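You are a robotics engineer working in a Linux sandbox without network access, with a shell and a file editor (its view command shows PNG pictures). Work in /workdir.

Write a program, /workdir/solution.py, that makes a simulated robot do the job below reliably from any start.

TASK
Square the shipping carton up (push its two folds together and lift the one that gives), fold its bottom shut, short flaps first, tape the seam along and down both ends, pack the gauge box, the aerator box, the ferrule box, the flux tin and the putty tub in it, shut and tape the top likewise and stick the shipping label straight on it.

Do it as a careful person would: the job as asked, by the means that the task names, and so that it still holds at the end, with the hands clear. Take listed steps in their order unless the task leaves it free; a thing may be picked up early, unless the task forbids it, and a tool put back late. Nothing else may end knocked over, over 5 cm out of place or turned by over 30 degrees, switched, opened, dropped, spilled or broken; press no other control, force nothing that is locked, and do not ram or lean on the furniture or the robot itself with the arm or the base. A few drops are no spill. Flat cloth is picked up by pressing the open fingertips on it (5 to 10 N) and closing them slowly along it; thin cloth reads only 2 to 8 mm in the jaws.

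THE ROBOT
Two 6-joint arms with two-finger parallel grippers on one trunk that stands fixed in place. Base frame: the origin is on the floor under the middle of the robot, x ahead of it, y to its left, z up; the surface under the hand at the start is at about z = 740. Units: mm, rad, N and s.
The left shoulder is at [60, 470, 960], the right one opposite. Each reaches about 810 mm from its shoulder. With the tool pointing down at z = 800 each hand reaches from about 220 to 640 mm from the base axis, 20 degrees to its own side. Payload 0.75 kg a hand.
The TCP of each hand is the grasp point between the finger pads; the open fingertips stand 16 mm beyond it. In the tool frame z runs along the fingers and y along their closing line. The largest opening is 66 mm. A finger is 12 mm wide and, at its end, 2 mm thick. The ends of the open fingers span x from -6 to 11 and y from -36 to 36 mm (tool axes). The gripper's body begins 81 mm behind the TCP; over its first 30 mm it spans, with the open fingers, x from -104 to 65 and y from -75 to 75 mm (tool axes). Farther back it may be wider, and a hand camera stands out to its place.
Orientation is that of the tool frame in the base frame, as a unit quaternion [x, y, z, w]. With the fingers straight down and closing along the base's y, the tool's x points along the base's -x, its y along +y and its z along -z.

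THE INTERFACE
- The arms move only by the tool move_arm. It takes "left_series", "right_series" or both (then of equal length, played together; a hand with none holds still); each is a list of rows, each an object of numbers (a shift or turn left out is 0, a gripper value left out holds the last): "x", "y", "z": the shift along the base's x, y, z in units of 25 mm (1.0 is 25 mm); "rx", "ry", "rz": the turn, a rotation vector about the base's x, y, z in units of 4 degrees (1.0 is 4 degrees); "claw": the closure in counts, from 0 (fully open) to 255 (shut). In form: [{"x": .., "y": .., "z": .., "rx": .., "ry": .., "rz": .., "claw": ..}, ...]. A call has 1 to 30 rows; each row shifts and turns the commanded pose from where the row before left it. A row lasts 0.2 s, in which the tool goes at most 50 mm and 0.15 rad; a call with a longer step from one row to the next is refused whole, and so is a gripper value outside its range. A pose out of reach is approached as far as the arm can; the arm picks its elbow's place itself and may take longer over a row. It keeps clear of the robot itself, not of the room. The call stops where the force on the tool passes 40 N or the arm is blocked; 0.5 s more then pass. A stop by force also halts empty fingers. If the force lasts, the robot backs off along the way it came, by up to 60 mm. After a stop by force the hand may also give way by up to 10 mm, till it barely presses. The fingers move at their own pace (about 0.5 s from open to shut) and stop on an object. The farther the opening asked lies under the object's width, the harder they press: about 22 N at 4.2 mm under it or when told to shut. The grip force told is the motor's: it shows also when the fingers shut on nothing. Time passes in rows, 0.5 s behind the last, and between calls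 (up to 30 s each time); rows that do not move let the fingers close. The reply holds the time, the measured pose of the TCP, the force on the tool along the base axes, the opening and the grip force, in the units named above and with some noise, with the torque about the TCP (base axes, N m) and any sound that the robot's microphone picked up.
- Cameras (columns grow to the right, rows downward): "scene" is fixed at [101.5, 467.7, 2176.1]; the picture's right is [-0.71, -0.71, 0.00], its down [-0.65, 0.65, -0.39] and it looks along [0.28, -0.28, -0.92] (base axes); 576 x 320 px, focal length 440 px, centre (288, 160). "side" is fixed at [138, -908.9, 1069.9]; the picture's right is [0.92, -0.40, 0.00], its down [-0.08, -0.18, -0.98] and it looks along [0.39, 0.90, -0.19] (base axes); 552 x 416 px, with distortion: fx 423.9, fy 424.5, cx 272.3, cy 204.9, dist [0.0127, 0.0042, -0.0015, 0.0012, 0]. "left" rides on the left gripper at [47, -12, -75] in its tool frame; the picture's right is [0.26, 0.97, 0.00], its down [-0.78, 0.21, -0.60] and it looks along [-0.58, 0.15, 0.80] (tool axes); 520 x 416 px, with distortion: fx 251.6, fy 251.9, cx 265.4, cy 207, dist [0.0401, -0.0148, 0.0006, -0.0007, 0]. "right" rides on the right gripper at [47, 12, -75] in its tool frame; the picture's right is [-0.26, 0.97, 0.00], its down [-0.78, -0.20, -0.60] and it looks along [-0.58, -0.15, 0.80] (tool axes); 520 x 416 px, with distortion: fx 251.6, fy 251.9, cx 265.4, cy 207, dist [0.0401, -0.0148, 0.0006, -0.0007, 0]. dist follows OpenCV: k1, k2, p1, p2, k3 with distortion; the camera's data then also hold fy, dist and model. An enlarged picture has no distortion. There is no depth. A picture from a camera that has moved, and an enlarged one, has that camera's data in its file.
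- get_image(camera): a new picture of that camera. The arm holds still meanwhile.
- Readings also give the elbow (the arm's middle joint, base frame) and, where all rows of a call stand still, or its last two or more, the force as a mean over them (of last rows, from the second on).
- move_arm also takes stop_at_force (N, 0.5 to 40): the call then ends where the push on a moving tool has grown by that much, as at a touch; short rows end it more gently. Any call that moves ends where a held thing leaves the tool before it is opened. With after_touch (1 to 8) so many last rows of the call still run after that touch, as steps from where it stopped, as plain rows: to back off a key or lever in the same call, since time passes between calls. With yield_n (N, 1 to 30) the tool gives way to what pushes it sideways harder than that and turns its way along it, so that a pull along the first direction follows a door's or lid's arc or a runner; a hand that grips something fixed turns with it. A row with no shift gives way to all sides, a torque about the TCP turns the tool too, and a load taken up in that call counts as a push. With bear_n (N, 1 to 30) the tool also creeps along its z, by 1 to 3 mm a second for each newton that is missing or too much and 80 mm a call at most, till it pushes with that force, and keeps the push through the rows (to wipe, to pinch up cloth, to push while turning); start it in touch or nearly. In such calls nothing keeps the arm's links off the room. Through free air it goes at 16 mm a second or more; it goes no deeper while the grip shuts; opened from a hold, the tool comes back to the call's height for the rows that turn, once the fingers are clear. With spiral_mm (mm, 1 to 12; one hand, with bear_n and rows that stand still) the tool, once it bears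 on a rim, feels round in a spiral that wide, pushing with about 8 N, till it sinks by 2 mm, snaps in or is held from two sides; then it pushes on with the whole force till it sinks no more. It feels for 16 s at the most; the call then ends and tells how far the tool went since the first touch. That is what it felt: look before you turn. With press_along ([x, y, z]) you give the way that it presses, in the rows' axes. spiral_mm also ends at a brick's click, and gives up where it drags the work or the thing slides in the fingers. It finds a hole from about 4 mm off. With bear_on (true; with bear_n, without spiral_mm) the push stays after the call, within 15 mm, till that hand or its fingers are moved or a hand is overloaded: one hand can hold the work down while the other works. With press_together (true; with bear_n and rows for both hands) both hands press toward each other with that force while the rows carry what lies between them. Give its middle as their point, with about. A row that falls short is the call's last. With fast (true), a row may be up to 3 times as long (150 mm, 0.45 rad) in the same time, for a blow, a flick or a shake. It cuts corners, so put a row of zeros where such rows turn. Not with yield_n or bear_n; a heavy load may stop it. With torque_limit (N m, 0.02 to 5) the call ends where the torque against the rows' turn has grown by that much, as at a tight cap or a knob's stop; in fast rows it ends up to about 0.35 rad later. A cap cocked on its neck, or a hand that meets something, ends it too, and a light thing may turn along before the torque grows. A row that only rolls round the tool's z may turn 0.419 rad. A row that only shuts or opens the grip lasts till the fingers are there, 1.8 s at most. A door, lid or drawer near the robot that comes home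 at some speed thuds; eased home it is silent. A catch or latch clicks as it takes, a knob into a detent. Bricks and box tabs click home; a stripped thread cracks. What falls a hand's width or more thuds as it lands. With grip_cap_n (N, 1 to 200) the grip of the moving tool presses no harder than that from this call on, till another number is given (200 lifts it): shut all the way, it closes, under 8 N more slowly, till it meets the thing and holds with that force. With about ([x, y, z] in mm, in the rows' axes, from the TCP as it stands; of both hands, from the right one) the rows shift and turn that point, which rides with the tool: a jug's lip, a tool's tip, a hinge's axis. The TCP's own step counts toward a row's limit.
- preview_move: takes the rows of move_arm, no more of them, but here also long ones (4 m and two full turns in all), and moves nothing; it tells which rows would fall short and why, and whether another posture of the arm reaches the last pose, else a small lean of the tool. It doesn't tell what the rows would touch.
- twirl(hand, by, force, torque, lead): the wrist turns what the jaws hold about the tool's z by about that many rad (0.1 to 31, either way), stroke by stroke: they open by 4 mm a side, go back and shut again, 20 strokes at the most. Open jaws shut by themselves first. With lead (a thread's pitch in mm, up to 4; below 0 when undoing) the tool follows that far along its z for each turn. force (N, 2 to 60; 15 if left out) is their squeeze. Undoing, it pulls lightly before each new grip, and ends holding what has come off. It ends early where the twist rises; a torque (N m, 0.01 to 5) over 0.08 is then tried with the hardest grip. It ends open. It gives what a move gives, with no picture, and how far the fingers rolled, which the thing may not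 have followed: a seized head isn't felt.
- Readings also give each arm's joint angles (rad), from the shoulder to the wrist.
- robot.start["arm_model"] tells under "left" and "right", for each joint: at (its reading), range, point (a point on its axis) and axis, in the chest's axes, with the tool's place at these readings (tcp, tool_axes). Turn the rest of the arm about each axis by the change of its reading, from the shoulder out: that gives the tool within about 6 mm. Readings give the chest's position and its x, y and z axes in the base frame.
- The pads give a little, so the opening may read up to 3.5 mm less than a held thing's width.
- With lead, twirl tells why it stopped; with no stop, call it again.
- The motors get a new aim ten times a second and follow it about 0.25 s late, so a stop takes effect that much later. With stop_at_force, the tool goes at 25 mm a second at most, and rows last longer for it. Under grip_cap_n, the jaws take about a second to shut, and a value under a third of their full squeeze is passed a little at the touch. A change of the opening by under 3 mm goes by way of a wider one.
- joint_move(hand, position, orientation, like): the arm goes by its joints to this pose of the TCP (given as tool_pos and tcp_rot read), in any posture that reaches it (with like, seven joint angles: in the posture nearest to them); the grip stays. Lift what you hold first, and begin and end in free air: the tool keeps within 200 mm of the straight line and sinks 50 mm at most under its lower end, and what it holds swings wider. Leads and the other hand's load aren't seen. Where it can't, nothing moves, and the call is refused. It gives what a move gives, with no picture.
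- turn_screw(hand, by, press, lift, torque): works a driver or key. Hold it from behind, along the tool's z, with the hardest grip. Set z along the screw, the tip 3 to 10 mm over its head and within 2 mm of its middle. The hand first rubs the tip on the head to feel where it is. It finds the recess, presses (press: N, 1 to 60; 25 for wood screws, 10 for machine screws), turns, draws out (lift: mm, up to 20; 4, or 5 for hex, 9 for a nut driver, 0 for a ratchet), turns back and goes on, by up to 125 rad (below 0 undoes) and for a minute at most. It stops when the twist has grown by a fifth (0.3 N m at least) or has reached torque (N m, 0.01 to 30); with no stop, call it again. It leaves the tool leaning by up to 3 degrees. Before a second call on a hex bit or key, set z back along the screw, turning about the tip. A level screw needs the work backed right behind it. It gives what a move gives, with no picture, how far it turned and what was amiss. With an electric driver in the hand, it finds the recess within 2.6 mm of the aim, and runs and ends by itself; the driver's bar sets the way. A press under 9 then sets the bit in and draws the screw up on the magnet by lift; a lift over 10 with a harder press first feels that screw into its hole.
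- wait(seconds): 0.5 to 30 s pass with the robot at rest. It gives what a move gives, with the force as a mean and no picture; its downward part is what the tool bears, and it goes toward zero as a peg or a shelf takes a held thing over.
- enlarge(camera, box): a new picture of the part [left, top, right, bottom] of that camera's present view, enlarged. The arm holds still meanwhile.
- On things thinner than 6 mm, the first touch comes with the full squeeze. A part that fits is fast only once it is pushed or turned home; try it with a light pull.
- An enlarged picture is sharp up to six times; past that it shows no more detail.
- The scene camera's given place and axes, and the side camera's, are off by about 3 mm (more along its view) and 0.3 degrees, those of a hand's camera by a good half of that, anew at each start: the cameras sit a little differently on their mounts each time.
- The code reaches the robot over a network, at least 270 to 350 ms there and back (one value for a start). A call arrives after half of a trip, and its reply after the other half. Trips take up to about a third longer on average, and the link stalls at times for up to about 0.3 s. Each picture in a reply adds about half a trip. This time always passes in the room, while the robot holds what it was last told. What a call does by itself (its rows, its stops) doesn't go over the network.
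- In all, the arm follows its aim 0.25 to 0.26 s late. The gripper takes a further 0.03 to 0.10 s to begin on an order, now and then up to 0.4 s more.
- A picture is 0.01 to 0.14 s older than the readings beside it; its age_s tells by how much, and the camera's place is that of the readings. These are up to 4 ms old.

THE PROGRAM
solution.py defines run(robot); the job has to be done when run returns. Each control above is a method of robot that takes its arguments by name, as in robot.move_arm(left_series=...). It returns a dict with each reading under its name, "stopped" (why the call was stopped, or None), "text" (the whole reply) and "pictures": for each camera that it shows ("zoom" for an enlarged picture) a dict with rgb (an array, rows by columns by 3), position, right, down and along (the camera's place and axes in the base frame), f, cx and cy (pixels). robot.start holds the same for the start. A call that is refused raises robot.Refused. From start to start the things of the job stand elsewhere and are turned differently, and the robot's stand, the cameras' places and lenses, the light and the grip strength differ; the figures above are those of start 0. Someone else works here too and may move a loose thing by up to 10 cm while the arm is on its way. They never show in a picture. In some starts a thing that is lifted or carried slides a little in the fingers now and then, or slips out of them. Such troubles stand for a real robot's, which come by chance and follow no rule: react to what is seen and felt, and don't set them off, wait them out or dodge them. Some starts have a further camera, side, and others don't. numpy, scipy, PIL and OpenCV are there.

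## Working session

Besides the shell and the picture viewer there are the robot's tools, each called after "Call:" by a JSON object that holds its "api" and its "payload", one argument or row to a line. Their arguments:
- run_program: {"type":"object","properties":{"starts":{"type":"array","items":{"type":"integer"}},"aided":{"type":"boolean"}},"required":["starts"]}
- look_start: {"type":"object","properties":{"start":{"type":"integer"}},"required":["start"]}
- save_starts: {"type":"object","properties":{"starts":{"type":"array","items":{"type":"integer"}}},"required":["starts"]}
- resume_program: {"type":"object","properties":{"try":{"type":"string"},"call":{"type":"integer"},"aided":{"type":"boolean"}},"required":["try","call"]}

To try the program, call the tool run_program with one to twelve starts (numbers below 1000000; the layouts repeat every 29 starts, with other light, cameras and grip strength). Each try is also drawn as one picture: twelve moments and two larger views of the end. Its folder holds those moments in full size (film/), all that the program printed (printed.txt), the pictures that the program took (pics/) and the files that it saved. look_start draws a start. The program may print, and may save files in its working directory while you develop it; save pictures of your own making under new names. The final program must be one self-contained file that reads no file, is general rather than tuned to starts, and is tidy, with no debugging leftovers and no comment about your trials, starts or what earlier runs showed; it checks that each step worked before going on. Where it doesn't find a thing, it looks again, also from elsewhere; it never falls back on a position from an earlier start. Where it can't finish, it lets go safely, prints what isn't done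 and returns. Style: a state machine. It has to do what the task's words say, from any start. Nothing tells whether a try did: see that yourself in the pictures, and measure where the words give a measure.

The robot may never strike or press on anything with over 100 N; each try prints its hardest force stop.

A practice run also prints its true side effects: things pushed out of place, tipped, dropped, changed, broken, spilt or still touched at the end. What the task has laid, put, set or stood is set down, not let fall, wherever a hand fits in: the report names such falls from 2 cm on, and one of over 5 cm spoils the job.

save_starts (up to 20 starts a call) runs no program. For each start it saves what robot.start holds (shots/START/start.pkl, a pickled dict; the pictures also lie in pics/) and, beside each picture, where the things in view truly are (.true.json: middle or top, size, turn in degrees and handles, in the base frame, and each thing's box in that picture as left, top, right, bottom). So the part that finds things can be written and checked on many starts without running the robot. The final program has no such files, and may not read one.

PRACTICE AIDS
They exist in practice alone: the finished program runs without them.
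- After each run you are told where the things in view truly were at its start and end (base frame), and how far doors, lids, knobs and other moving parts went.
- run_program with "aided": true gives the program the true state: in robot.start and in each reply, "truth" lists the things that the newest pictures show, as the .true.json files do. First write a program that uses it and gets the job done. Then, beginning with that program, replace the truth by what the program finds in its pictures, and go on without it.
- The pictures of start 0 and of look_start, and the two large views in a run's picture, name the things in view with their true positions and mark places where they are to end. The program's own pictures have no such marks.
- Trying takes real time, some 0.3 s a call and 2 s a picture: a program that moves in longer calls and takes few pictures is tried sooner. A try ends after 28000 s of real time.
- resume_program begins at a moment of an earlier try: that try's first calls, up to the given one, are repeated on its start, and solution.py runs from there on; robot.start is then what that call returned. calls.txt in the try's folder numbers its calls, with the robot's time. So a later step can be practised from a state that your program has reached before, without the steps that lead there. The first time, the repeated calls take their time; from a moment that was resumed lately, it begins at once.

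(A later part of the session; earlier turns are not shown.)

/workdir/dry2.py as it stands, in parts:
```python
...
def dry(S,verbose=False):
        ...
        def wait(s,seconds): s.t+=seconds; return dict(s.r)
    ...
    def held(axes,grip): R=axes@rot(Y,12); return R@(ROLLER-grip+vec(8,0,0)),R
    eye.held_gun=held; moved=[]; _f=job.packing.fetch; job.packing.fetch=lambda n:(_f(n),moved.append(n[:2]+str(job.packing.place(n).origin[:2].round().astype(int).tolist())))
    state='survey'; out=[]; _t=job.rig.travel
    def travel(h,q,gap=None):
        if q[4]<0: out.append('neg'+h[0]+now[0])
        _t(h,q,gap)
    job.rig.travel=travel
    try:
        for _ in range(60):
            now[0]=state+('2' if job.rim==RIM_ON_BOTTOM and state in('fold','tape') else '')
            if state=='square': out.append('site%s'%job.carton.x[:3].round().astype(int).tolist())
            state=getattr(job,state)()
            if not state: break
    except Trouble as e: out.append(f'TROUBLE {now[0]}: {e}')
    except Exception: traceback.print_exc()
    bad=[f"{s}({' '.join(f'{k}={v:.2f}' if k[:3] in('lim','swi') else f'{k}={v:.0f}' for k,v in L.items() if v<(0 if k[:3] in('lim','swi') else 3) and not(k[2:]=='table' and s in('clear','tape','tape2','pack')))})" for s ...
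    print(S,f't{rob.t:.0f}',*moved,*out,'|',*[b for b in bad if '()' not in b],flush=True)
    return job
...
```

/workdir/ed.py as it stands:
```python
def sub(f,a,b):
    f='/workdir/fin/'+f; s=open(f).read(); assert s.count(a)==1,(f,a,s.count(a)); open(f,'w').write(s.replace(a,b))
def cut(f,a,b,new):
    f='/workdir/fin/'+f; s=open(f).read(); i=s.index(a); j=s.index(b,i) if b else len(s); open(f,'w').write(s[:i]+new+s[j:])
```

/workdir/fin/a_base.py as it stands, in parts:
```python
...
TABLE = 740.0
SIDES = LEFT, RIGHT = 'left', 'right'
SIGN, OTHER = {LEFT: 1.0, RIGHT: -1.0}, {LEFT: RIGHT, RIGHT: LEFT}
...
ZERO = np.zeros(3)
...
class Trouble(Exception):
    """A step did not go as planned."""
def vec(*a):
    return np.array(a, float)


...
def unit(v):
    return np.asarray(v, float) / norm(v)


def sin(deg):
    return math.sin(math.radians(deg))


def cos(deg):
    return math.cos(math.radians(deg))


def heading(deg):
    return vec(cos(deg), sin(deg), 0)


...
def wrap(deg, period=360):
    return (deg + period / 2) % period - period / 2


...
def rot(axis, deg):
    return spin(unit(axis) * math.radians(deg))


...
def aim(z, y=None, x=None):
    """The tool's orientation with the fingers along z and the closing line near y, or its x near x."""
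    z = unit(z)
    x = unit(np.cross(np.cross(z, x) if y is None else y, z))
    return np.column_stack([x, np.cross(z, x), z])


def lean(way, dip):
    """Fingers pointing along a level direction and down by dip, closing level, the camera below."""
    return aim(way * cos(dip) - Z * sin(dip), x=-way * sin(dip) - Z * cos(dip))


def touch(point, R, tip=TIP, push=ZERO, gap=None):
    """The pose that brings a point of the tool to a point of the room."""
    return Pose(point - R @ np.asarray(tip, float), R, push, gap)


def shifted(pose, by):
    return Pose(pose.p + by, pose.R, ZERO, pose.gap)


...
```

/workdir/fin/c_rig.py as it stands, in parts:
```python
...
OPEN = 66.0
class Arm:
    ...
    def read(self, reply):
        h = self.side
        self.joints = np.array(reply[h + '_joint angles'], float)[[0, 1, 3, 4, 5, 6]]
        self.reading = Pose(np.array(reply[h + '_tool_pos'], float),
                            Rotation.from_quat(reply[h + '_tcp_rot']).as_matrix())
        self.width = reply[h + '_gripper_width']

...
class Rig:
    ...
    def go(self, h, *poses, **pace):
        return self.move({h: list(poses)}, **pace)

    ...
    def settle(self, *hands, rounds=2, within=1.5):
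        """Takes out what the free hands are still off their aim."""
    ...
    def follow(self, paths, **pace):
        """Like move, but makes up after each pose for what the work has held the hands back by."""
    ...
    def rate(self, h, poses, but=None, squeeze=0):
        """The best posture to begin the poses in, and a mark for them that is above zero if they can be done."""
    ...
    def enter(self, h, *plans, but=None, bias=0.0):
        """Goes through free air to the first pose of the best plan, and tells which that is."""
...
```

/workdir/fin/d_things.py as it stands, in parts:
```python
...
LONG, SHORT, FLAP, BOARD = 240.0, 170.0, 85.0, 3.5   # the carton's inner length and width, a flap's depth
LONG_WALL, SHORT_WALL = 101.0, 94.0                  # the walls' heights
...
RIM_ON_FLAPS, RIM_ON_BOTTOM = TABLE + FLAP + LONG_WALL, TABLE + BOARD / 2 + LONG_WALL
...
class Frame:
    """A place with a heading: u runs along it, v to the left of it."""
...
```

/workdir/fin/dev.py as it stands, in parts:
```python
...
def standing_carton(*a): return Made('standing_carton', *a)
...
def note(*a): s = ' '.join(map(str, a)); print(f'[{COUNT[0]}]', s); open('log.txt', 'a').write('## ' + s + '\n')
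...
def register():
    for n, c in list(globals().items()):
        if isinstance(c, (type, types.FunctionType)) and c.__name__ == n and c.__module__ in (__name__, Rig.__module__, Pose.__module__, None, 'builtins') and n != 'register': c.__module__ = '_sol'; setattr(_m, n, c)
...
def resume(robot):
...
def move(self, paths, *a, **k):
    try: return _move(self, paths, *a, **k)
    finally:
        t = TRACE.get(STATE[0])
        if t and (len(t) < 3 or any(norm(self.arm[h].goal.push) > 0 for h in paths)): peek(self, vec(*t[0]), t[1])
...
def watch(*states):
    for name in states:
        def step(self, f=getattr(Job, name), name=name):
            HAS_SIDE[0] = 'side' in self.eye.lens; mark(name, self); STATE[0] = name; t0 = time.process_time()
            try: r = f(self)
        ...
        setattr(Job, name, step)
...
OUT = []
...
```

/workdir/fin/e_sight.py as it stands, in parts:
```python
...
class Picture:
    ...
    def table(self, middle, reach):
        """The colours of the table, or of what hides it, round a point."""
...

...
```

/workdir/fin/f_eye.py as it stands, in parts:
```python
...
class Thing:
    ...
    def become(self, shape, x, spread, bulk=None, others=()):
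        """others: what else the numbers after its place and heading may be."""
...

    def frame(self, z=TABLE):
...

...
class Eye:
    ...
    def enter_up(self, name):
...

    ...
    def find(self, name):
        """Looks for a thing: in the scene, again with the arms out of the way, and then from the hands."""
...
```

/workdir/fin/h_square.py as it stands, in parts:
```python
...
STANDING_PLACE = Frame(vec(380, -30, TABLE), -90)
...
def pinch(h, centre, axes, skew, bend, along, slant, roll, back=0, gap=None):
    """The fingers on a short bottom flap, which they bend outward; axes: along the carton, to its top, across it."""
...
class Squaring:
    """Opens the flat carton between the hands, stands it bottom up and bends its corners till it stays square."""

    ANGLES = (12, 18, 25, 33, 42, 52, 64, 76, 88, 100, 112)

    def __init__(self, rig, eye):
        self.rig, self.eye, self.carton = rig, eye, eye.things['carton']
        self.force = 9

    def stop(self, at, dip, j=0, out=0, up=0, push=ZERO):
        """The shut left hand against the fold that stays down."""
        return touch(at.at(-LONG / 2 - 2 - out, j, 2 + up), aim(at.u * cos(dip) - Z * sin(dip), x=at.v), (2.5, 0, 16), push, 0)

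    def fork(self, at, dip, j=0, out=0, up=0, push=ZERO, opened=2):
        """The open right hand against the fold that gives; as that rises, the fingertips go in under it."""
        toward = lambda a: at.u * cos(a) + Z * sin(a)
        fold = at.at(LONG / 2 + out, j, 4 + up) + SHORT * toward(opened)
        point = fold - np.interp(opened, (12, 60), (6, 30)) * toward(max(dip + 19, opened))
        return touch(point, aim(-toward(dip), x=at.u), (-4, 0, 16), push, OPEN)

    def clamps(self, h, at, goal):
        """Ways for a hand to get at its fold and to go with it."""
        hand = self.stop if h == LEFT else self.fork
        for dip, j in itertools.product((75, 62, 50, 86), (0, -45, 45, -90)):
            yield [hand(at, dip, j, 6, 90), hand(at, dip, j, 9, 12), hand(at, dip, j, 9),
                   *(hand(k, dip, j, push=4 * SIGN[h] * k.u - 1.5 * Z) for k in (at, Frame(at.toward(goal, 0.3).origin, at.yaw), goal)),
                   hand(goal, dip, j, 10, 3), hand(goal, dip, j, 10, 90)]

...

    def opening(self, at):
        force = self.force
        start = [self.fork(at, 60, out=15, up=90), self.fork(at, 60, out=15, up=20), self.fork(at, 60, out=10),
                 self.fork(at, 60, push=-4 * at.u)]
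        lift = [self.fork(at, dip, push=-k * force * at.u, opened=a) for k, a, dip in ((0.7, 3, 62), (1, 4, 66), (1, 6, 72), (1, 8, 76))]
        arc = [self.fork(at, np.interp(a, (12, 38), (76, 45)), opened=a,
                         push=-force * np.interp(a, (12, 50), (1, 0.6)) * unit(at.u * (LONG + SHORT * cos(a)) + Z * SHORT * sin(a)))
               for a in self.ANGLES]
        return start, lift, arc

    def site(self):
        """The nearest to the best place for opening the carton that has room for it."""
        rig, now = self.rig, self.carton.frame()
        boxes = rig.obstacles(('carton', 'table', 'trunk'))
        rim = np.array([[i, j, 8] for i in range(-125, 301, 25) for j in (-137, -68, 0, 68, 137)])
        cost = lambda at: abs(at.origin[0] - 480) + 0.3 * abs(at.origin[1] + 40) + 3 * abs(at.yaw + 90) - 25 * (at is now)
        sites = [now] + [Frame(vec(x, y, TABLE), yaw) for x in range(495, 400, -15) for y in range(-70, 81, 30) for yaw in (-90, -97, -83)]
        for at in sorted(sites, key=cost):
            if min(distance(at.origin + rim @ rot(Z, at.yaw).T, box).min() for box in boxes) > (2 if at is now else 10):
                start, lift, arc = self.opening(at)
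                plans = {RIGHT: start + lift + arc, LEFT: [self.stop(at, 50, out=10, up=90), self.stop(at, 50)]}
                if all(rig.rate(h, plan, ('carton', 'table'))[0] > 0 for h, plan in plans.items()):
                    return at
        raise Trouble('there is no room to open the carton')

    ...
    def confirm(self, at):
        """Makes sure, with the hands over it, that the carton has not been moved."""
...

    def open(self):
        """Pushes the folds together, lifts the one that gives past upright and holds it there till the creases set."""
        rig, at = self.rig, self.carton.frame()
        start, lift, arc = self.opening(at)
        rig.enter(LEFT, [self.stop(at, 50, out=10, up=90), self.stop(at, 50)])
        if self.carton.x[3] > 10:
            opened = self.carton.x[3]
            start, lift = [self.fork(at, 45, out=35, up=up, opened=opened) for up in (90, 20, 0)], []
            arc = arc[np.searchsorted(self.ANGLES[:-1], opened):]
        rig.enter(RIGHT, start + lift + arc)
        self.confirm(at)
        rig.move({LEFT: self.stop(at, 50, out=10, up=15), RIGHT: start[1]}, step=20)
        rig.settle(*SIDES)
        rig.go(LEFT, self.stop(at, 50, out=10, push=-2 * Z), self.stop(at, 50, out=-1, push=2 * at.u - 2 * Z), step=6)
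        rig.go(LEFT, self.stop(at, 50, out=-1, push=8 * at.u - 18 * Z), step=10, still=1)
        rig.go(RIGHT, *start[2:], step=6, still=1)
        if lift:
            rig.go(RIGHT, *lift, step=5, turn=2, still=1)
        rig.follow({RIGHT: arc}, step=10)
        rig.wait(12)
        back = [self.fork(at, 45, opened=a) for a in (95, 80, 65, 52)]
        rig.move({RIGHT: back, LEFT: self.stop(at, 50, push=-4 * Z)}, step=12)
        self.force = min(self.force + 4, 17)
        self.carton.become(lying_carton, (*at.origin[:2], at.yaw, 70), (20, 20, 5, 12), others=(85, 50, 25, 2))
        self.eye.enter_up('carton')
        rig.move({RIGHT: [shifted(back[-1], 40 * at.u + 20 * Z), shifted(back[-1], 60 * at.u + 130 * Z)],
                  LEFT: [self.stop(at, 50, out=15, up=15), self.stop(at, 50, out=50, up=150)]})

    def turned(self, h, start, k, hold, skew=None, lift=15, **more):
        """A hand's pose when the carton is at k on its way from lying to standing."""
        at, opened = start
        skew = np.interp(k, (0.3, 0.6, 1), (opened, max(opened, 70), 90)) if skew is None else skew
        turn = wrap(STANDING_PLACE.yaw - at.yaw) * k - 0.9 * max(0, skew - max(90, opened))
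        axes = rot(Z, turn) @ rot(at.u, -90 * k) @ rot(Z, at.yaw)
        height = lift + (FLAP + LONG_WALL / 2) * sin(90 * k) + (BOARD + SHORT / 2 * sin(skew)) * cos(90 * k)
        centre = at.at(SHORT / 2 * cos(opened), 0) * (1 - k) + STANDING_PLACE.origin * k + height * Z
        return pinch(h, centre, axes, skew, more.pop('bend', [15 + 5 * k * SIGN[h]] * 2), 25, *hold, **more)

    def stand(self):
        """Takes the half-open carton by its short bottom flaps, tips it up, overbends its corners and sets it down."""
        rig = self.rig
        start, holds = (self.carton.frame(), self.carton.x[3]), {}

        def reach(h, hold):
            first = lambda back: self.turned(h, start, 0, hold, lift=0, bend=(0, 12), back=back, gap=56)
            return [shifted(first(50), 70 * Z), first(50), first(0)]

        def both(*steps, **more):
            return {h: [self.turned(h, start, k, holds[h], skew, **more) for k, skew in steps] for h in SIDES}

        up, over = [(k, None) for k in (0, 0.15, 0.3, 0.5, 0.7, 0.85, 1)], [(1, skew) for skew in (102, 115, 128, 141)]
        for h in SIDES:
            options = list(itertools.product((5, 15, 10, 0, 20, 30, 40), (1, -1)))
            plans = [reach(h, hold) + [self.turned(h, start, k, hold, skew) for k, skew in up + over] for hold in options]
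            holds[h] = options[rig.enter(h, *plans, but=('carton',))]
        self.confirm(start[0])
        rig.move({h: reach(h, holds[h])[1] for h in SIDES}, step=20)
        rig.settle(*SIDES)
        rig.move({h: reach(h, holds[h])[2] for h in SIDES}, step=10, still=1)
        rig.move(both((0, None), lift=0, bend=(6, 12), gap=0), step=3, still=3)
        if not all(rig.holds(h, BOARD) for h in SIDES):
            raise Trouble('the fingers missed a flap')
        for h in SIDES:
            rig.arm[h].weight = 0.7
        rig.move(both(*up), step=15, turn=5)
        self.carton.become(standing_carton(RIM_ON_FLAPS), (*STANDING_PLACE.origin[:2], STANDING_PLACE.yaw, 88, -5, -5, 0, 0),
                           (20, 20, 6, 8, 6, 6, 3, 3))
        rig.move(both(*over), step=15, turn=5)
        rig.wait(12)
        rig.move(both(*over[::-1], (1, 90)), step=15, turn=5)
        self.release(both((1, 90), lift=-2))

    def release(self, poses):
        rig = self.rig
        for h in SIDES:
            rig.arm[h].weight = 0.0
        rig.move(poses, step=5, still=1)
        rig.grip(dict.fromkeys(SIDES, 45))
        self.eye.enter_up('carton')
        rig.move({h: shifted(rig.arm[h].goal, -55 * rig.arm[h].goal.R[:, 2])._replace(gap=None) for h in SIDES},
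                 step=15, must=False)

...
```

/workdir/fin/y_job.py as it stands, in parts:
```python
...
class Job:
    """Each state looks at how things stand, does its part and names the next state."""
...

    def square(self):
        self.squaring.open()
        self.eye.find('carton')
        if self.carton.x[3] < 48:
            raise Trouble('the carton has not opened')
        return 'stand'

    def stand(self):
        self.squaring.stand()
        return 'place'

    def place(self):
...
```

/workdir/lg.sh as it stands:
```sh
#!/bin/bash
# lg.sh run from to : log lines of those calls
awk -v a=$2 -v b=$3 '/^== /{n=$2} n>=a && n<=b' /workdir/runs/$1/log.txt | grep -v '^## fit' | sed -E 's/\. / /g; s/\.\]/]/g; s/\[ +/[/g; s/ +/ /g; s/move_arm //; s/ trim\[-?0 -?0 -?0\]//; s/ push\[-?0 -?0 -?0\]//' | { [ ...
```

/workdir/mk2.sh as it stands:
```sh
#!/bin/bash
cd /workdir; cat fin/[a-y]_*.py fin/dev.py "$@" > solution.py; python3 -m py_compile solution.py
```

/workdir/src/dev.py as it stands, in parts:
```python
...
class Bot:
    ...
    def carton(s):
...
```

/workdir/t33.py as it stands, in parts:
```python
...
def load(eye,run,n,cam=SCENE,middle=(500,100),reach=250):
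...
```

```bash
cd /workdir && cat vl.py | head -20; cat > t40.py <<'E'
from vl import *
st=pickle.load(open('shots/15/start.pkl','rb'))
class Rob: start=st
job=Job(Rob()); rig=job.rig; s=job.squaring
for th in (50,58):
  for x,y in ((420,-40),(450,-40),(480,-40),(480,20),(480,80),(420,80),(510,-40)):
    at=Frame(vec(x,y,TABLE),-90); start=(at,th); out=[]
    for h in SIDES:
        res=[]
        for hold in itertools.product((0,10,20,30,40,50),(1,-1)):
            first = lambda back: s.turned(h, start, 0, hold, lift=0, bend=(0, 12), back=back, gap=56)
            reach=[shifted(first(50), 70 * Z), first(50), first(0)]
            up, over = [(k, None) for k in (0, 0.15, 0.3, 0.5, 0.7, 0.85, 1)], [(1, skew) for skew in (102, 115, 128, 141)]
            plan=reach+[s.turned(h,start,k,hold,sk) for k,sk in up+over]
            res.append((rig.rate(h,plan,('carton',))[0],hold,rig.rate(h,reach,('carton',))[0],rig.rate(h,plan[2:],('carton',))[0]))
        b=max(res); out.append(f"{h[0]} {b[0]:.2f} {b[1]} reach{b[2]:.2f} rest{b[3]:.2f}")
    print(th,x,y,*out,sep='  ')
E
python3 t40.py
```

```text
import os; os.environ['OMP_NUM_THREADS']='1'; os.environ['OPENBLAS_NUM_THREADS']='1'
import glob as _g
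exec(''.join(open(f).read() for f in sorted(_g.glob('/workdir/fin/[a-y]_*.py'))))
import json,glob,pickle,time,sys
from PIL import Image
np.set_printoptions(suppress=True, precision=1, linewidth=220)
def data(path):
    j=json.load(open(path.replace('.png','.json'))); j['rgb']=np.array(Image.open(path).convert('RGB'))
    if 'dist' in j and any(j['dist']): j['rgb']=cv2.undistort(j['rgb'],np.array([[j['f'],0,j['cx']-.5],[0,j['f'],j['cy']-.5],[0,0,1]]),np.array(j['dist']))
    return j
def truth(s):
    T={}
    for f in glob.glob(f'shots/{s}/pics/000_*.true.json'): T.update({t['name']:t for t in json.load(open(f))['things']})
    return T
def draw(im,pic,parts,k=1,col=(0,255,255)):
    m=fill([(pic.pixel(p)+.5)*k-.5 for p in parts],pic.size*k).astype(np.uint8); im[(m-cv2.erode(m,np.ones((3,3))))>0]=col
def tile(ims,cols,out='m.png'):
    h=max(i.shape[0] for i in ims); w=max(i.shape[1] for i in ims); rows=(len(ims)+cols-1)//cols
    W=np.zeros((rows*h,cols*w,3),np.uint8)
    for k,i in enumerate(ims):
50  420  -40  l -0.00 (10, 1) reach-0.10 rest-0.00  r -0.37 (0, 1) reach-1.40 rest-0.37
50  450  -40  l -0.00 (10, 1) reach0.26 rest-0.00  r -0.01 (20, -1) reach-0.27 rest-0.01
50  480  -40  l -0.00 (10, 1) reach0.26 rest-0.00  r 0.02 (30, 1) reach0.15 rest0.02
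50  480  20  l -0.00 (10, 1) reach0.26 rest-0.00  r -0.07 (20, -1) reach-0.07 rest0.05
50  480  80  l -0.00 (10, 1) reach0.26 rest-0.00  r -0.07 (20, -1) reach-0.07 rest0.07
50  420  80  l -0.00 (10, 1) reach-0.10 rest-0.00  r -0.10 (30, -1) reach-0.81 rest-0.10
50  510  -40  l 0.00 (0, 1) reach0.00 rest0.26  r 0.01 (30, 1) reach0.13 rest0.01
58  420  -40  l -0.00 (10, 1) reach-0.02 rest-0.00  r -0.06 (30, -1) reach-0.55 rest-0.06
58  450  -40  l -0.00 (10, 1) reach0.26 rest-0.00  r -0.11 (40, 1) reach0.12 rest-0.11
58  480  -40  l 0.01 (0, 1) reach0.01 rest0.04  r 0.04 (20, -1) reach0.22 rest0.05
58  480  20  l 0.01 (0, 1) reach0.01 rest0.04  r 0.19 (20, -1) reach0.22 rest0.19
58  480  80  l 0.01 (0, 1) reach0.01 rest0.04  r 0.22 (20, -1) reach0.22 rest0.24
58  420  80  l -0.00 (10, 1) reach-0.02 rest-0.00  r -0.20 (40, -1) reach-0.24 rest-0.20
58  510  -40  l 0.05 (0, 1) reach0.05 rest0.25  r -0.08 (20, -1) reach0.23 rest-0.08
```

```bash
cd /workdir
python3 - <<'E'
from ed import *
f='h_square.py'
cut(f,'    """Opens the flat carton between','    def stop(','''    """Opens the flat carton between the hands, bends its corners till it stays square and stands it bottom up."""

    def __init__(self, rig, eye):
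        self.rig, self.eye, self.carton = rig, eye, eye.things['carton']
        self.force, self.overbend = 11, 143

''')
cut(f,'    def fork(','    def clamps','''    def pins(self, at):
        """Ways for the left fingertips to come down on the near flap that lies on the table."""
        for turn, dip in itertools.product((30, 15, 45, 0), (45, 52)):
            on = touch(at.at(40, -112, BOARD), lean(heading(at.yaw + 90 - turn), dip), (9, 0, 16), gap=10)
            away = -heading(at.yaw + 90 - turn)
            yield [shifted(on, 45 * away + 75 * Z), shifted(on, 15 * Z), on._replace(push=-20 * Z + 2 * at.u)]

    def fork(self, at, dip, j=0, out=0, up=0, push=ZERO, opened=2):
        """The edges of the open right fingers against the fold that gives."""
        toward = lambda a: at.u * cos(a) + Z * sin(a)
        fold = at.at(LONG / 2 + out, j, 4 + up) + SHORT * toward(opened)
        point = fold - np.interp(opened, (12, 42), (6, 18)) * toward(max(dip + 19, opened))
        return touch(point, aim(-toward(dip), x=at.u), (-4, 0, 16), push, OPEN)

    def swing(self, at, opened, force=1.0, **more):
        """The fork on the fold's arc: slanted under it at first, then steep, so that it pushes toward the other fold."""
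        diagonal = unit(at.u * (LONG + SHORT * cos(opened)) + Z * SHORT * sin(opened))
        return self.fork(at, np.interp(opened, (25, 50, 95, 140), (58, 72, 72, 48)), opened=opened,
                         push=-force * np.interp(opened, (14, 50), (self.force, 5)) * diagonal, **more)

''')
cut(f,'    def opening(','    def site','''    def arc(self, at, first, last, force=1.0):
        return [self.swing(at, a, force) for a in np.linspace(first, last, 2 + int(abs(last - first) / 11))]

''')
sub(f,'''                start, lift, arc = self.opening(at)
                plans = {RIGHT: start + lift + arc, LEFT: [self.stop(at, 50, out=10, up=90), self.stop(at, 50)]}
''','''                plans = {RIGHT: [self.swing(at, 2, out=15, up=90), *self.arc(at, 2, self.overbend)],
                         LEFT: [self.stop(at, 50, out=10, up=90), self.stop(at, 50)]}
''')
cut(f,'    def open(self)','    def stand(','''    def open(self):
        """Pushes the folds together and lifts the one that gives."""
        rig, at, opened = self.rig, self.carton.frame(), self.carton.x[3]
        flat = opened < 8
        opened = 2 if flat else opened
        rig.enter(LEFT, [self.stop(at, 50, out=10, up=90), self.stop(at, 50)])
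        rig.enter(RIGHT, [self.swing(at, opened, 0, out=20, up=90), *self.arc(at, opened, 80)])
        self.confirm(at)
        rig.move({LEFT: self.stop(at, 50, out=10, up=15), RIGHT: self.swing(at, opened, 0, out=20, up=20)}, step=20)
        rig.settle(*SIDES)
        rig.go(LEFT, self.stop(at, 50, out=10, push=-2 * Z), self.stop(at, 50, out=-1, push=2 * at.u - 2 * Z), step=6)
        rig.go(LEFT, self.stop(at, 50, out=-1, push=8 * at.u - 18 * Z), step=10, still=1)
        rig.go(RIGHT, self.swing(at, opened, 0, out=12), self.swing(at, opened, 0.2), step=5, still=1)
        if flat:
            rig.go(RIGHT, self.swing(at, 10, 0.3), self.swing(at, 12), step=4, still=2)
        rig.follow({RIGHT: self.arc(at, opened + 14, 80)}, step=10)
        rig.wait(5)
        self.force = min(self.force + 3, 17)
        self.ease_off(at, 80, [self.stop(at, 50, push=-4 * Z), self.stop(at, 50, out=15, up=15), self.stop(at, 50, out=50, up=150)])

    def bend(self):
        """Pins the opened carton by a flap and pushes it far past square, since the creases give a third of that back."""
        rig, at, opened = self.rig, self.carton.frame(), self.carton.x[3]
        plans = list(self.pins(at))
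        high, over, pinned = plans[rig.enter(LEFT, *plans, but=('carton', 'table'), bias=0.004)]
        rig.enter(RIGHT, [self.swing(at, opened, 0, out=40, up=60), *self.arc(at, opened, self.overbend)])
        self.confirm(at)
        rig.move({LEFT: over, RIGHT: self.swing(at, opened, 0, out=35)}, step=15)
        rig.settle(*SIDES)
        rig.go(LEFT, pinned._replace(push=-2 * Z), pinned, step=8, still=1)
        rig.follow({RIGHT: self.arc(at, opened, self.overbend)}, step=10)
        rig.wait(12)
        self.ease_off(at, self.overbend, [pinned, over, high])

    def ease_off(self, at, opened, left):
        """Lets the wall spring back, and takes the hands away."""
        rest = 0.6 * (opened - 6)
        self.rig.move({RIGHT: self.arc(at, opened - 10, rest - 14, 0), LEFT: left[0]}, step=12)
        self.carton.become(lying_carton, (*at.origin[:2], at.yaw, rest), (20, 20, 5, 12), others=(85, 60, 30, 2))
        self.eye.enter_up('carton')
        self.rig.move({RIGHT: [self.swing(at, rest - 14, 0, out=35, up=up) for up in (10, 120)], LEFT: left[1:]}, step=25)

    def turned(self, h, start, k, hold, lift=15, **more):
        """A hand's pose when the carton is at k on its way from lying to standing."""
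        at, opened = start
        skew = opened + (90 - opened) * k
        axes = rot(Z, wrap(STANDING_PLACE.yaw - at.yaw) * k) @ rot(at.u, -90 * k) @ rot(Z, at.yaw)
        height = lift + (FLAP + LONG_WALL / 2) * sin(90 * k) + (BOARD + SHORT / 2 * sin(skew)) * cos(90 * k)
        centre = at.at(SHORT / 2 * cos(opened), 0) * (1 - k) + STANDING_PLACE.origin * k + height * Z
        return pinch(h, centre, axes, skew, more.pop('bend', [15 + 5 * k * SIGN[h]] * 2), 25, *hold, **more)

''')
cut(f,'    def stand(','    def release','''    def stand(self):
        """Takes the lying carton by its short bottom flaps, tips it up and sets it down."""
        rig = self.rig
        start, holds = (self.carton.frame(), self.carton.x[3]), {}

        def plan(h, hold):
            first = lambda back: self.turned(h, start, 0, hold, lift=0, bend=(0, 12), back=back, gap=56)
            return ([shifted(first(50), 70 * Z), first(50), first(0), self.turned(h, start, 0, hold, lift=0, bend=(6, 12), gap=0)]
                    + [self.turned(h, start, k, hold) for k in (0, 0.15, 0.3, 0.5, 0.7, 0.85, 1)])

        for h in SIDES:
            options = list(itertools.product((5, 15, 10, 0, 20, 30, 40), (1, -1)))
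            holds[h] = options[rig.enter(h, *(plan(h, hold) for hold in options), but=('carton',))]
        part = lambda i, k: {h: plan(h, holds[h])[i:k] for h in SIDES}
        self.confirm(start[0])
        rig.move(part(1, 2), step=20)
        rig.settle(*SIDES)
        rig.move(part(2, 3), step=10, still=1)
        rig.move(part(3, 4), step=3, still=3)
        if not all(rig.holds(h, BOARD) for h in SIDES):
            raise Trouble('the fingers missed a flap')
        for h in SIDES:
            rig.arm[h].weight = 0.7
        rig.move(part(4, None), step=15, turn=5)
        self.carton.become(standing_carton(RIM_ON_FLAPS), (*STANDING_PLACE.origin[:2], STANDING_PLACE.yaw, 88, -5, -5, 0, 0),
                           (20, 20, 6, 8, 6, 6, 3, 3))
        self.release({h: self.turned(h, start, 1, holds[h], lift=-2) for h in SIDES})

''')
f='y_job.py'
cut(f,'    def square(','    def stand(','''    def square(self):
        self.eye.find('carton')
        if self.carton.x[3] < 28:
            self.squaring.open()
        elif self.carton.x[3] < 80:
            self.squaring.bend()
        else:
            return 'stand'
        return 'square'

''')
E
cat > exp/full.py <<'E'
register()
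watch('survey','calibrate','clear','slide','square','stand','place','fold','tape','turn','splay','pack','carry','label')
def run(robot):
    job, state = resume(robot)
    job.squaring.__dict__.setdefault('overbend', 143); job.squaring.force = max(job.squaring.force, 11)
    try: job.run(state)
    except Trouble: pass
    finally: note('; '.join(OUT))
E
sed -i "s/^        for _ in range(60):/        for _ in range(70):/" dry2.py
python3 - <<'E'
s=open('/workdir/dry2.py').read()
s=s.replace("if state=='square': out.append","if state=='square' and job.carton.x[3]<8: out.append")
open('/workdir/dry2.py','w').write(s)
E
python3 dry2.py 6 0 & python3 dry2.py 15 7; wait
```

```text
JUMP square
JUMP square
JUMP turn
JUMP splay
JUMP carry
JUMP carry
JUMP label
JUMP label
15 t1088 pu[423, 397] fe[415, 313] site[488, -7, -87] neglsquare negrturn negrcarry negrlabel | square(swingl=-0.10) turn(swingr=-0.10) splay(swingr=-0.10) carry(swingr=-0.10) label(swingr=-0.10)
JUMP turn
JUMP splay
JUMP carry
JUMP carry
6 t1071 fe[351, 419] site[425, 85, -90] negrturn negrcarry | square(r:gun=-5) tape(limr=-0.03) turn(swingr=-0.10) splay(swingr=-0.10) carry(swingr=-0.10) tape2(limr=-0.03)
JUMP clear
JUMP clear
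JUMP turn
JUMP splay
JUMP carry
JUMP carry
7 t1106 fe[401, 315] ae[329, 483] neglclear site[475, 35, -90] negrturn negrcarry | clear(swingl=-0.10) square(r:gun=-5) turn(swingr=-0.10) splay(swingr=-0.10) carry(swingr=-0.10)
JUMP turn
JUMP splay
JUMP carry
JUMP carry
0 t1128 pu[340, 398] fe[476, 470] site[480, 50, -90] negrturn negrcarry | square(l:gauge=-0) turn(swingr=-0.10) splay(swingr=-0.10) carry(swingr=-0.10)
```

```bash
cd /workdir && python3 - <<'E'
from ed import *
f='h_square.py'
sub(f,"[self.swing(at, 2, out=15, up=90), *self.arc(at, 2, self.overbend)]","[*(self.swing(at, 2, out=14, up=up) for up in (90, 0)), *self.arc(at, 2, self.overbend)]")
sub(f,"self.swing(at, opened, 0, out=20, up=90)","self.swing(at, opened, 0, out=out, up=90)")
sub(f,"self.swing(at, opened, 0, out=20, up=20)","self.swing(at, opened, 0, out=out, up=20)")
sub(f,"self.swing(at, opened, 0, out=12)","self.swing(at, opened, 0, out=out - 2)")
sub(f,"        opened = 2 if flat else opened\n","        opened, out = (2, 14) if flat else (opened, 25)\n")
E
./mk2.sh exp/full.py
```

```text
(no output)
```

Call:
{"api": "resume_program", "payload": {
  "try": "047_start6",
  "call": 98,
  "aided": true
}}

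```text
start 6: the program ran to its end; ended at 781 s after 254 calls; force stops 0; side effects: none; picture: runs/054_start6/film.png
truly, at the start (base frame, mm): shipping carton middle [425.0, 85.0, 742.0], turned -90.0 degrees; gauge box middle [303.0, 319.0, 758.0], turned -156.0 degrees; shipping carton inside top [380.0, 85.0, 828.0], turned -90.0 degrees; aerator box middle [304.0, 497.0, 755.0], turned 56.0 degrees; ferrule box middle [638.0, 124.0, 754.0], turned -123.0 degrees; flux tin middle [430.0, 446.0, 752.0], turned 71.0 degrees; putty tub middle [513.0, 296.0, 759.0], turned 10.0 degrees; shipping label middle [645.0, -275.0, 815.0], turned -90.0 degrees; shipping carton back bottom flap middle [331.0, -85.0, 752.0], turned to 0.0 degrees (shut 90.0, open 0.0); shipping carton front bottom flap middle [331.0, 85.0, 742.0], turned to 0.0 degrees (shut 90.0, open 0.0); shipping carton left bottom flap middle [335.0, 120.0, 749.0], turned to 0.0 degrees (shut 90.0, open 0.0); shipping carton right bottom flap middle [335.0, -120.0, 745.0], turned to -0.0 degrees (shut 90.0, open 0.0); shipping carton back wall middle [425.0, -85.0, 752.0], turned to 178.0 degrees (shut 90.0, open 0.0); shipping carton left wall middle [425.0, 120.0, 749.0], turned to 2.0 degrees (shut 90.0, open 0.0); shipping carton right wall middle [425.0, -120.0, 745.0], turned to 2.0 degrees (shut 90.0, open 0.0); shipping carton back top flap middle [519.0, -85.0, 752.0], turned to 0.0 degrees (shut 90.0, open 0.0)
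truly, at the end (base frame, mm): shipping carton middle [482.0, 100.0, 742.0], turned -90.0 degrees; gauge box middle [303.0, 319.0, 758.0], turned -156.0 degrees; shipping carton inside top [438.0, 101.0, 828.0], turned -90.0 degrees; aerator box middle [304.0, 497.0, 755.0], turned 56.0 degrees; ferrule box middle [347.0, 425.0, 754.0], turned -91.0 degrees; flux tin middle [430.0, 446.0, 752.0], turned 71.0 degrees; putty tub middle [534.0, 288.0, 759.0], turned 11.0 degrees; shipping label middle [645.0, -275.0, 815.0], turned -90.0 degrees; shipping carton left bottom flap middle [393.0, 146.0, 783.0], turned to 0.3 degrees (shut 90.0, open 0.0); shipping carton front bottom flap middle [389.0, 101.0, 743.0], turned to 1.0 degrees (shut 90.0, open 0.0); shipping carton back bottom flap middle [388.0, -51.0, 822.0], turned to -0.4 degrees (shut 90.0, open 0.0); shipping carton left wall middle [483.0, 145.0, 784.0], turned to 26.8 degrees (shut 90.0, open 0.0); shipping carton right bottom flap middle [391.0, -96.0, 780.0], turned to -0.0 degrees (shut 90.0, open 0.0); shipping carton back wall middle [482.0, -51.0, 822.0], turned to 153.3 degrees (shut 90.0, open 0.0); shipping carton right wall middle [481.0, -97.0, 780.0], turned to 26.7 degrees (shut 90.0, open 0.0); shipping carton right top flap middle [571.0, -97.0, 780.0], turned to 0.1 degrees (shut 90.0, open 0.0)
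truly, parts that move: shipping carton back bottom flap turns from 90 (shut) to 0 (open) degrees: 0 at the start, -0.4 to 0.4 on the way, -0.4 at the end; shipping carton front bottom flap turns from 90 (shut) to 0 (open) degrees: 0 at the start, -0.1 to 1.6 on the way, 1 at the end; shipping carton left bottom flap turns from 90 (shut) to 0 (open) degrees: 0 at the start, 0 to 0.6 on the way, 0.3 at the end; shipping carton right bottom flap turns from 90 (shut) to 0 (open) degrees: -0 at the start, -0 to -0 on the way, -0 at the end; shipping carton back wall turns from 90 (shut) to 0 (open) degrees: 178 at the start, 92.5 to 178 on the way, 153.3 at the end; shipping carton left wall turns from 90 (shut) to 0 (open) degrees: 2 at the start, 2 to 87.5 on the way, 26.8 at the end; shipping carton right wall turns from 90 (shut) to 0 (open) degrees: 2 at the start, 2 to 87.5 on the way, 26.7 at the end; shipping carton back top flap turns from 90 (shut) to 0 (open) degrees: 0 at the start, 0 to 0.1 on the way, 0.1 at the end
[98] resumed 047_start6 square@98 0.9
[122] square > square cpu1 [433, 86, -90, 44] fb=1 lw=25 [[425.0, 85.0, 742.0], -90.0, 0]
[140] square > square cpu1 [437, 90, -91, 44] fb=1 ft=1 lw=32 [[428.0, 91.0, 742.0], -91.0, 0]
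[166] square > square cpu2 [447, 91, -90, 82] lw=2 [[438.0, 90.0, 742.0], -89.0, 0]
[190] square > square cpu1 [450, 91, -90, 44] lw=24 [[438.0, 90.0, 742.0], -89.0, 0]
[209] square > square cpu1 [455, 96, -91, 44] fb=1 ft=1 lw=32 [[447.0, 96.0, 742.0], -91.0, 0]
[235] square > square cpu1 [466, 96, -91, 82] lw=2 [[455.0, 95.0, 742.0], -90.0, 0]
[259] square > square cpu1 [465, 98, -91, 44] lw=28 [[455.0, 95.0, 742.0], -90.0, 0]
[278] square > square cpu1 [465, 101, -92, 44] fb=1 ft=1 lw=32 [[456.0, 101.0, 742.0], -92.0, 0]
[304] square > square cpu1 [472, 98, -91, 82] lw=2 [[463.0, 98.0, 742.0], -91.0, 0]
[328] square > square cpu1 [477, 98, -91, 44] fb=1 lw=25 [[463.0, 98.0, 742.0], -91.0, 0]
[347] square > square cpu1 [482, 102, -92, 44] fb=1 ft=1 lw=32 [[473.0, 103.0, 742.0], -92.0, 0]
[352] TROUBLE square the right arm has no good way to do the next move fb=1 ft=1 lw=27 [[482.0, 100.0, 742.0], -90.0, 0]
[352]
```

```bash
cd /workdir && ./lg.sh 054_start6 104 168 | cut -c1-300
```

```text
104 15 r t214.4 | r p[434 -217 842] miss[0 -1 -13] r2 F[-6 -2 2] w66.0
105 enlarge scene |## spot carton True [433.5 85.6 -90.4 3.3] true [425.0, 85.0, 742.0] -90.0
106 4 lr t216.9 | l p[431 219 763] miss[1 -1 -6] r1 F[1 0 4] w0.0 | r p[430 -220 774] miss[1 -1 -12] r1 F[1 1 3] w66.0
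107 2 lr t218.3 | l p[431 217 755] miss[1 0 2] r2 trim[1 -1 -6] F[-4 2 3] w0.0 | r p[430 -221 760] miss[1 1 2] r2 trim[1 -1 -12] F[-6 -1 3] w66.0
108 2 lr t219.6 | l p[432 218 756] miss[0 -0 1] r2 trim[1 -1 -4] F[-4 1 0] w0.0 | r p[435 -220 763] miss[-3 -1 -1] r2 trim[3 -0 -10] F[-6 -1 2] w66.0
109 6 l t221.7 | l p[431 204 743] miss[0 3 -1] r1 trim[1 -1 -4] F[-5 3 5] push[-0 -2 -2] w0.0
110 4 l t223.5 | l p[432 202 742] miss[-0 4 0] r2 trim[1 -1 -4] F[-2 8 20] push[-0 -8 -18] w0.0
111 10 r t226.4 | r p[441 -212 746] miss[-9 6 -4] r1 trim[3 -0 -10] F[-7 -10 7] push[0 2 -0] w65.7
112 14 r t230.1 | r p[438 -209 771] miss[-7 6 0] r2 trim[3 -0 -10] F[3 -15 -3] push[0 11 -1] w66.2
113 2 r t231.3 | r p[440 -207 781] miss[-8 7 0] r2 trim[3 -0 -10] F[-2 -17 -4] push[0 11 -1] w66.1
114 4 r t232.9 | r p[440 -197 809] miss[-8 10 -2] r2 trim[-2 4 -10] F[-3 -20 1] push[0 9 -2] w66.1
115 4 r t234.6 | r p[441 -177 836] miss[-9 6 -6] r2 trim[-7 10 -12] F[-3 -19 6] push[0 7 -2] w66.2
116 4 r t236.3 | r p[440 -156 860] miss[-8 4 -9] r2 trim[-12 14 -15] F[-5 -21 13] push[0 5 -2] w66.2
117 4 r t237.9 | r p[441 -129 883] miss[-8 2 -13] r3 trim[-16 16 -20] F[-6 -23 21] push[0 5 -2] w66.2
118 4 r t239.6 | r p[440 -91 903] miss[-8 -8 -19] r4 trim[-16 13 -21] F[-2 -15 20] push[0 4 -2] w65.1
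119 4 r t241.3 | r p[437 -59 913] miss[-4 -9 -20] r5 trim[-16 6 -25] F[-1 -10 21] push[0 4 -3] w65.1
120 wait t247.1
121 16 rl t251.2 | l p[437 212 740] miss[-5 -5 2] r2 trim[1 -1 -4] F[-2 5 5] push[-0 -0 -4] w0.0 | r p[439 -186 817] miss[-7 4 -2] r1 trim[3 -0 -10] F[-0 -1 5] w66.0
122 8 rl t253.7 | l p[433 256 893] miss[-1 2 -1] r1 trim[1 -1 -4] F[-0 -0 -6] w0.0 | r p[434 -216 936] miss[-3 -1 -1] r2 trim[3 -0 -10] F[0 -0 -4] w66.0 |## square > square cpu1 [433, 86, -90, 44] fb=1 lw=25 [[425.0, 85.0, 742.0], -90.0, 0]
123 wait t255.1 |## MARK square@123
124 enlarge scene |## spot carton True [436.7 90.5 -91 25.3] true [428.0, 91.0, 742.0] -91.0
125 3 l t257.2 | l p[457 224 841] miss[0 1 -7] r1 F[-7 3 3] w0.0
126 2 r t258.4 | r p[435 -208 903] miss[-1 1 -12] r1 F[1 -0 4] w66.0
127 enlarge scene |## spot carton True [436.9 91.2 -91 24.5] true [428.0, 91.0, 742.0] -91.0
128 4 lr t260.8 | l p[435 223 763] miss[2 -0 -6] r1 F[2 2 3] w0.0 | r p[432 -209 836] miss[-0 -0 -12] r2 F[1 0 3] w66.0
129 2 lr t262.1 | l p[437 222 757] miss[-0 1 0] r1 trim[2 -0 -6] F[-4 2 3] w0.0 | r p[432 -210 823] miss[-0 1 0] r1 trim[-0 -0 -12] F[2 0 3] w66.0
130 6 l t264.3 | l p[436 209 740] miss[1 3 2] r2 trim[2 -0 -6] F[-5 4 4] push[-0 -2 -2] w0.0
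131 4 l t265.9 | l p[436 208 739] miss[0 4 3] r2 trim[2 -0 -6] F[-5 9 21] push[-0 -8 -18] w0.0
132 12 r t269.2 | r p[434 -191 803] miss[-2 7 1] r1 trim[-0 -0 -12] F[-8 -13 4] push[0 2 -0] w66.0
133 5 r t271.2 | r p[438 -167 841] miss[-5 4 -7] r1 trim[-0 -0 -12] F[-5 -17 7] push[0 7 -2] w66.0
134 4 r t272.8 | r p[438 -151 859] miss[-6 7 -5] r1 trim[-3 2 -17] F[-10 -21 14] push[0 5 -2] w66.0
135 4 r t274.5 | r p[440 -117 879] miss[-7 -2 -8] r2 trim[-7 6 -20] F[-4 -14 14] push[0 5 -2] w66.0
136 4 r t276.1 | r p[436 -85 894] miss[-2 -7 -9] r3 trim[-11 5 -24] F[-2 -11 16] push[0 4 -2] w65.9
137 4 r t277.7 | r p[420 -52 881] miss[14 -11 11] r2 trim[-11 0 -28] F[0 -2 3] push[0 4 -3] w66.0
138 wait t283.6
139 16 rl t287.8 | l p[441 213 740] miss[-5 -0 2] r1 trim[2 -0 -6] F[1 1 4] push[-0 -0 -4] w0.0 | r p[431 -176 815] miss[1 -1 -0] r1 trim[-0 -0 -12] F[1 2 3] w66.0
140 8 rl t290.4 | l p[439 261 891] miss[-2 1 1] r1 trim[2 -0 -6] F[-0 -0 -5] w0.0 | r p[432 -211 934] miss[-1 -2 1] r2 trim[-0 -0 -12] F[0 0 -4] w66.0 |## square > square cpu1 [437, 90, -91, 44] fb=1 ft=1 lw=32 [[428.0, 91.0, 742.0], -91.0, 0]
141 wait t291.7 |## MARK square@141
142 enlarge scene |## spot carton True [447.4 91.1 -89.8 31.1] true [438.0, 91.0, 742.0] -90.0
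143 30 l t300.5 | l p[381 183 862] miss[-59 -111 -35] r65 F[4 -6 -3] w0.0
144 17 l t304.8 | l p[323 72 832] miss[-0 0 -5] r1 F[-0 -0 3] w0.0
145 3 l t306.5 | l p[322 72 831] miss[0 0 -4] r1 F[1 0 2] w10.1
146 2 r t307.9 | r p[451 -212 887] miss[-0 -2 -13] r2 F[-7 -2 -0] w66.0
147 enlarge scene |## spot carton True [447.3 90.8 -89.6 27.7] true [438.0, 90.0, 742.0] -89.0
148 5 lr t310.6 | l p[340 45 772] miss[1 2 -7] r2 F[-3 5 5] w10.1 | r p[448 -212 830] miss[-0 1 -13] r1 F[1 -1 3] w66.0
149 2 lr t311.9 | l p[342 48 764] miss[-1 -1 1] r1 trim[1 2 -7] F[-2 5 3] w10.1 | r p[448 -210 815] miss[1 -1 1] r2 trim[-0 1 -13] F[0 0 3] w66.0
150 2 r t313.1 | r p[446 -210 815] miss[3 -1 1] r2 trim[1 -0 -12] F[-5 -2 1] w66.0
151 8 l t315.7 | l p[346 41 758] miss[-5 7 -8] r3 trim[1 2 -7] F[0 3 28] push[0 -2 -20] w10.1
152 6 r t317.7 | r p[433 -146 820] miss[16 -30 -4] r4 trim[1 -0 -12] F[-6 -4 2] push[-0 11 -3] w66.0
153 4 r t319.4 | r p[445 -155 833] miss[3 -4 3] r3 trim[10 -18 -14] F[-1 -2 -6] push[-0 8 -2] w66.0
154 4 r t321.0 | r p[452 -144 859] miss[-4 5 -1] r3 trim[12 -20 -12] F[-4 -4 -2] push[-0 5 -2] w66.0
155 4 r t322.7 | r p[449 -118 873] miss[-1 4 1] r3 trim[10 -17 -13] F[-9 -6 0] push[-0 5 -2] w66.0
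156 4 r t324.4 | r p[447 -88 885] miss[1 1 1] r3 trim[9 -15 -12] F[-8 -7 -0] push[-0 4 -2] w66.0
157 4 r t326.1 | r p[447 -58 892] miss[1 1 1] r3 trim[9 -14 -12] F[-9 -9 -1] push[-0 4 -3] w66.0
158 4 r t327.8 | r p[447 -28 893] miss[1 0 1] r3 trim[10 -13 -11] F[-10 -10 -0] push[-0 4 -3] w66.0
159 3 r t329.4 | r p[448 -0 891] miss[-0 0 0] r3 trim[11 -13 -11] F[-6 -6 0] push[-0 4 -3] w66.0
160 3 r t330.8 | r p[447 24 881] miss[0 2 1] r2 trim[11 -13 -10] F[-8 -9 1] push[-0 4 -3] w66.0
161 3 r t332.3 | r p[449 48 870] miss[-1 2 -0] r2 trim[11 -12 -10] F[-7 -7 1] push[-0 4 -3] w66.0
162 3 r t334.1 | r p[448 71 854] miss[-1 0 -1] r2 trim[10 -11 -10] F[-5 -4 2] push[-0 4 -4] w66.0
163 3 r t335.6 | r p[446 87 830] miss[1 3 3] r3 trim[10 -11 -10] F[-10 -10 2] push[-0 4 -4] w66.0
164 wait t348.6
165 21 rl t353.6 | l p[346 40 758] miss[-4 7 -8] r3 trim[1 2 -7] F[-0 3 28] push[0 -2 -20] w10.1 | r p[449 -94 879] miss[-1 -2 3] r2 trim[1 -0 -12] F[10 8 -0] w66.0
166 7 rl t355.9 | l p[304 73 823] miss[-2 -3 2] r1 trim[1 2 -7] F[3 -6 -5] w10.1 | r p[450 -130 1000] miss[-2 -1 2] r2 trim[1 -0 -12] F[0 -0 -3] w66.0 |## square > square cpu2 [447, 91, -90, 82] lw=2 [[438.0, 90.0, 742.0], -89.0, 0]
167 wait t357.2 |## MARK square@167
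168 enlarge scene |## spot carton True [450.3 90.9 -90 6.9] true [438.0, 90.0, 742.0] -89.0
```

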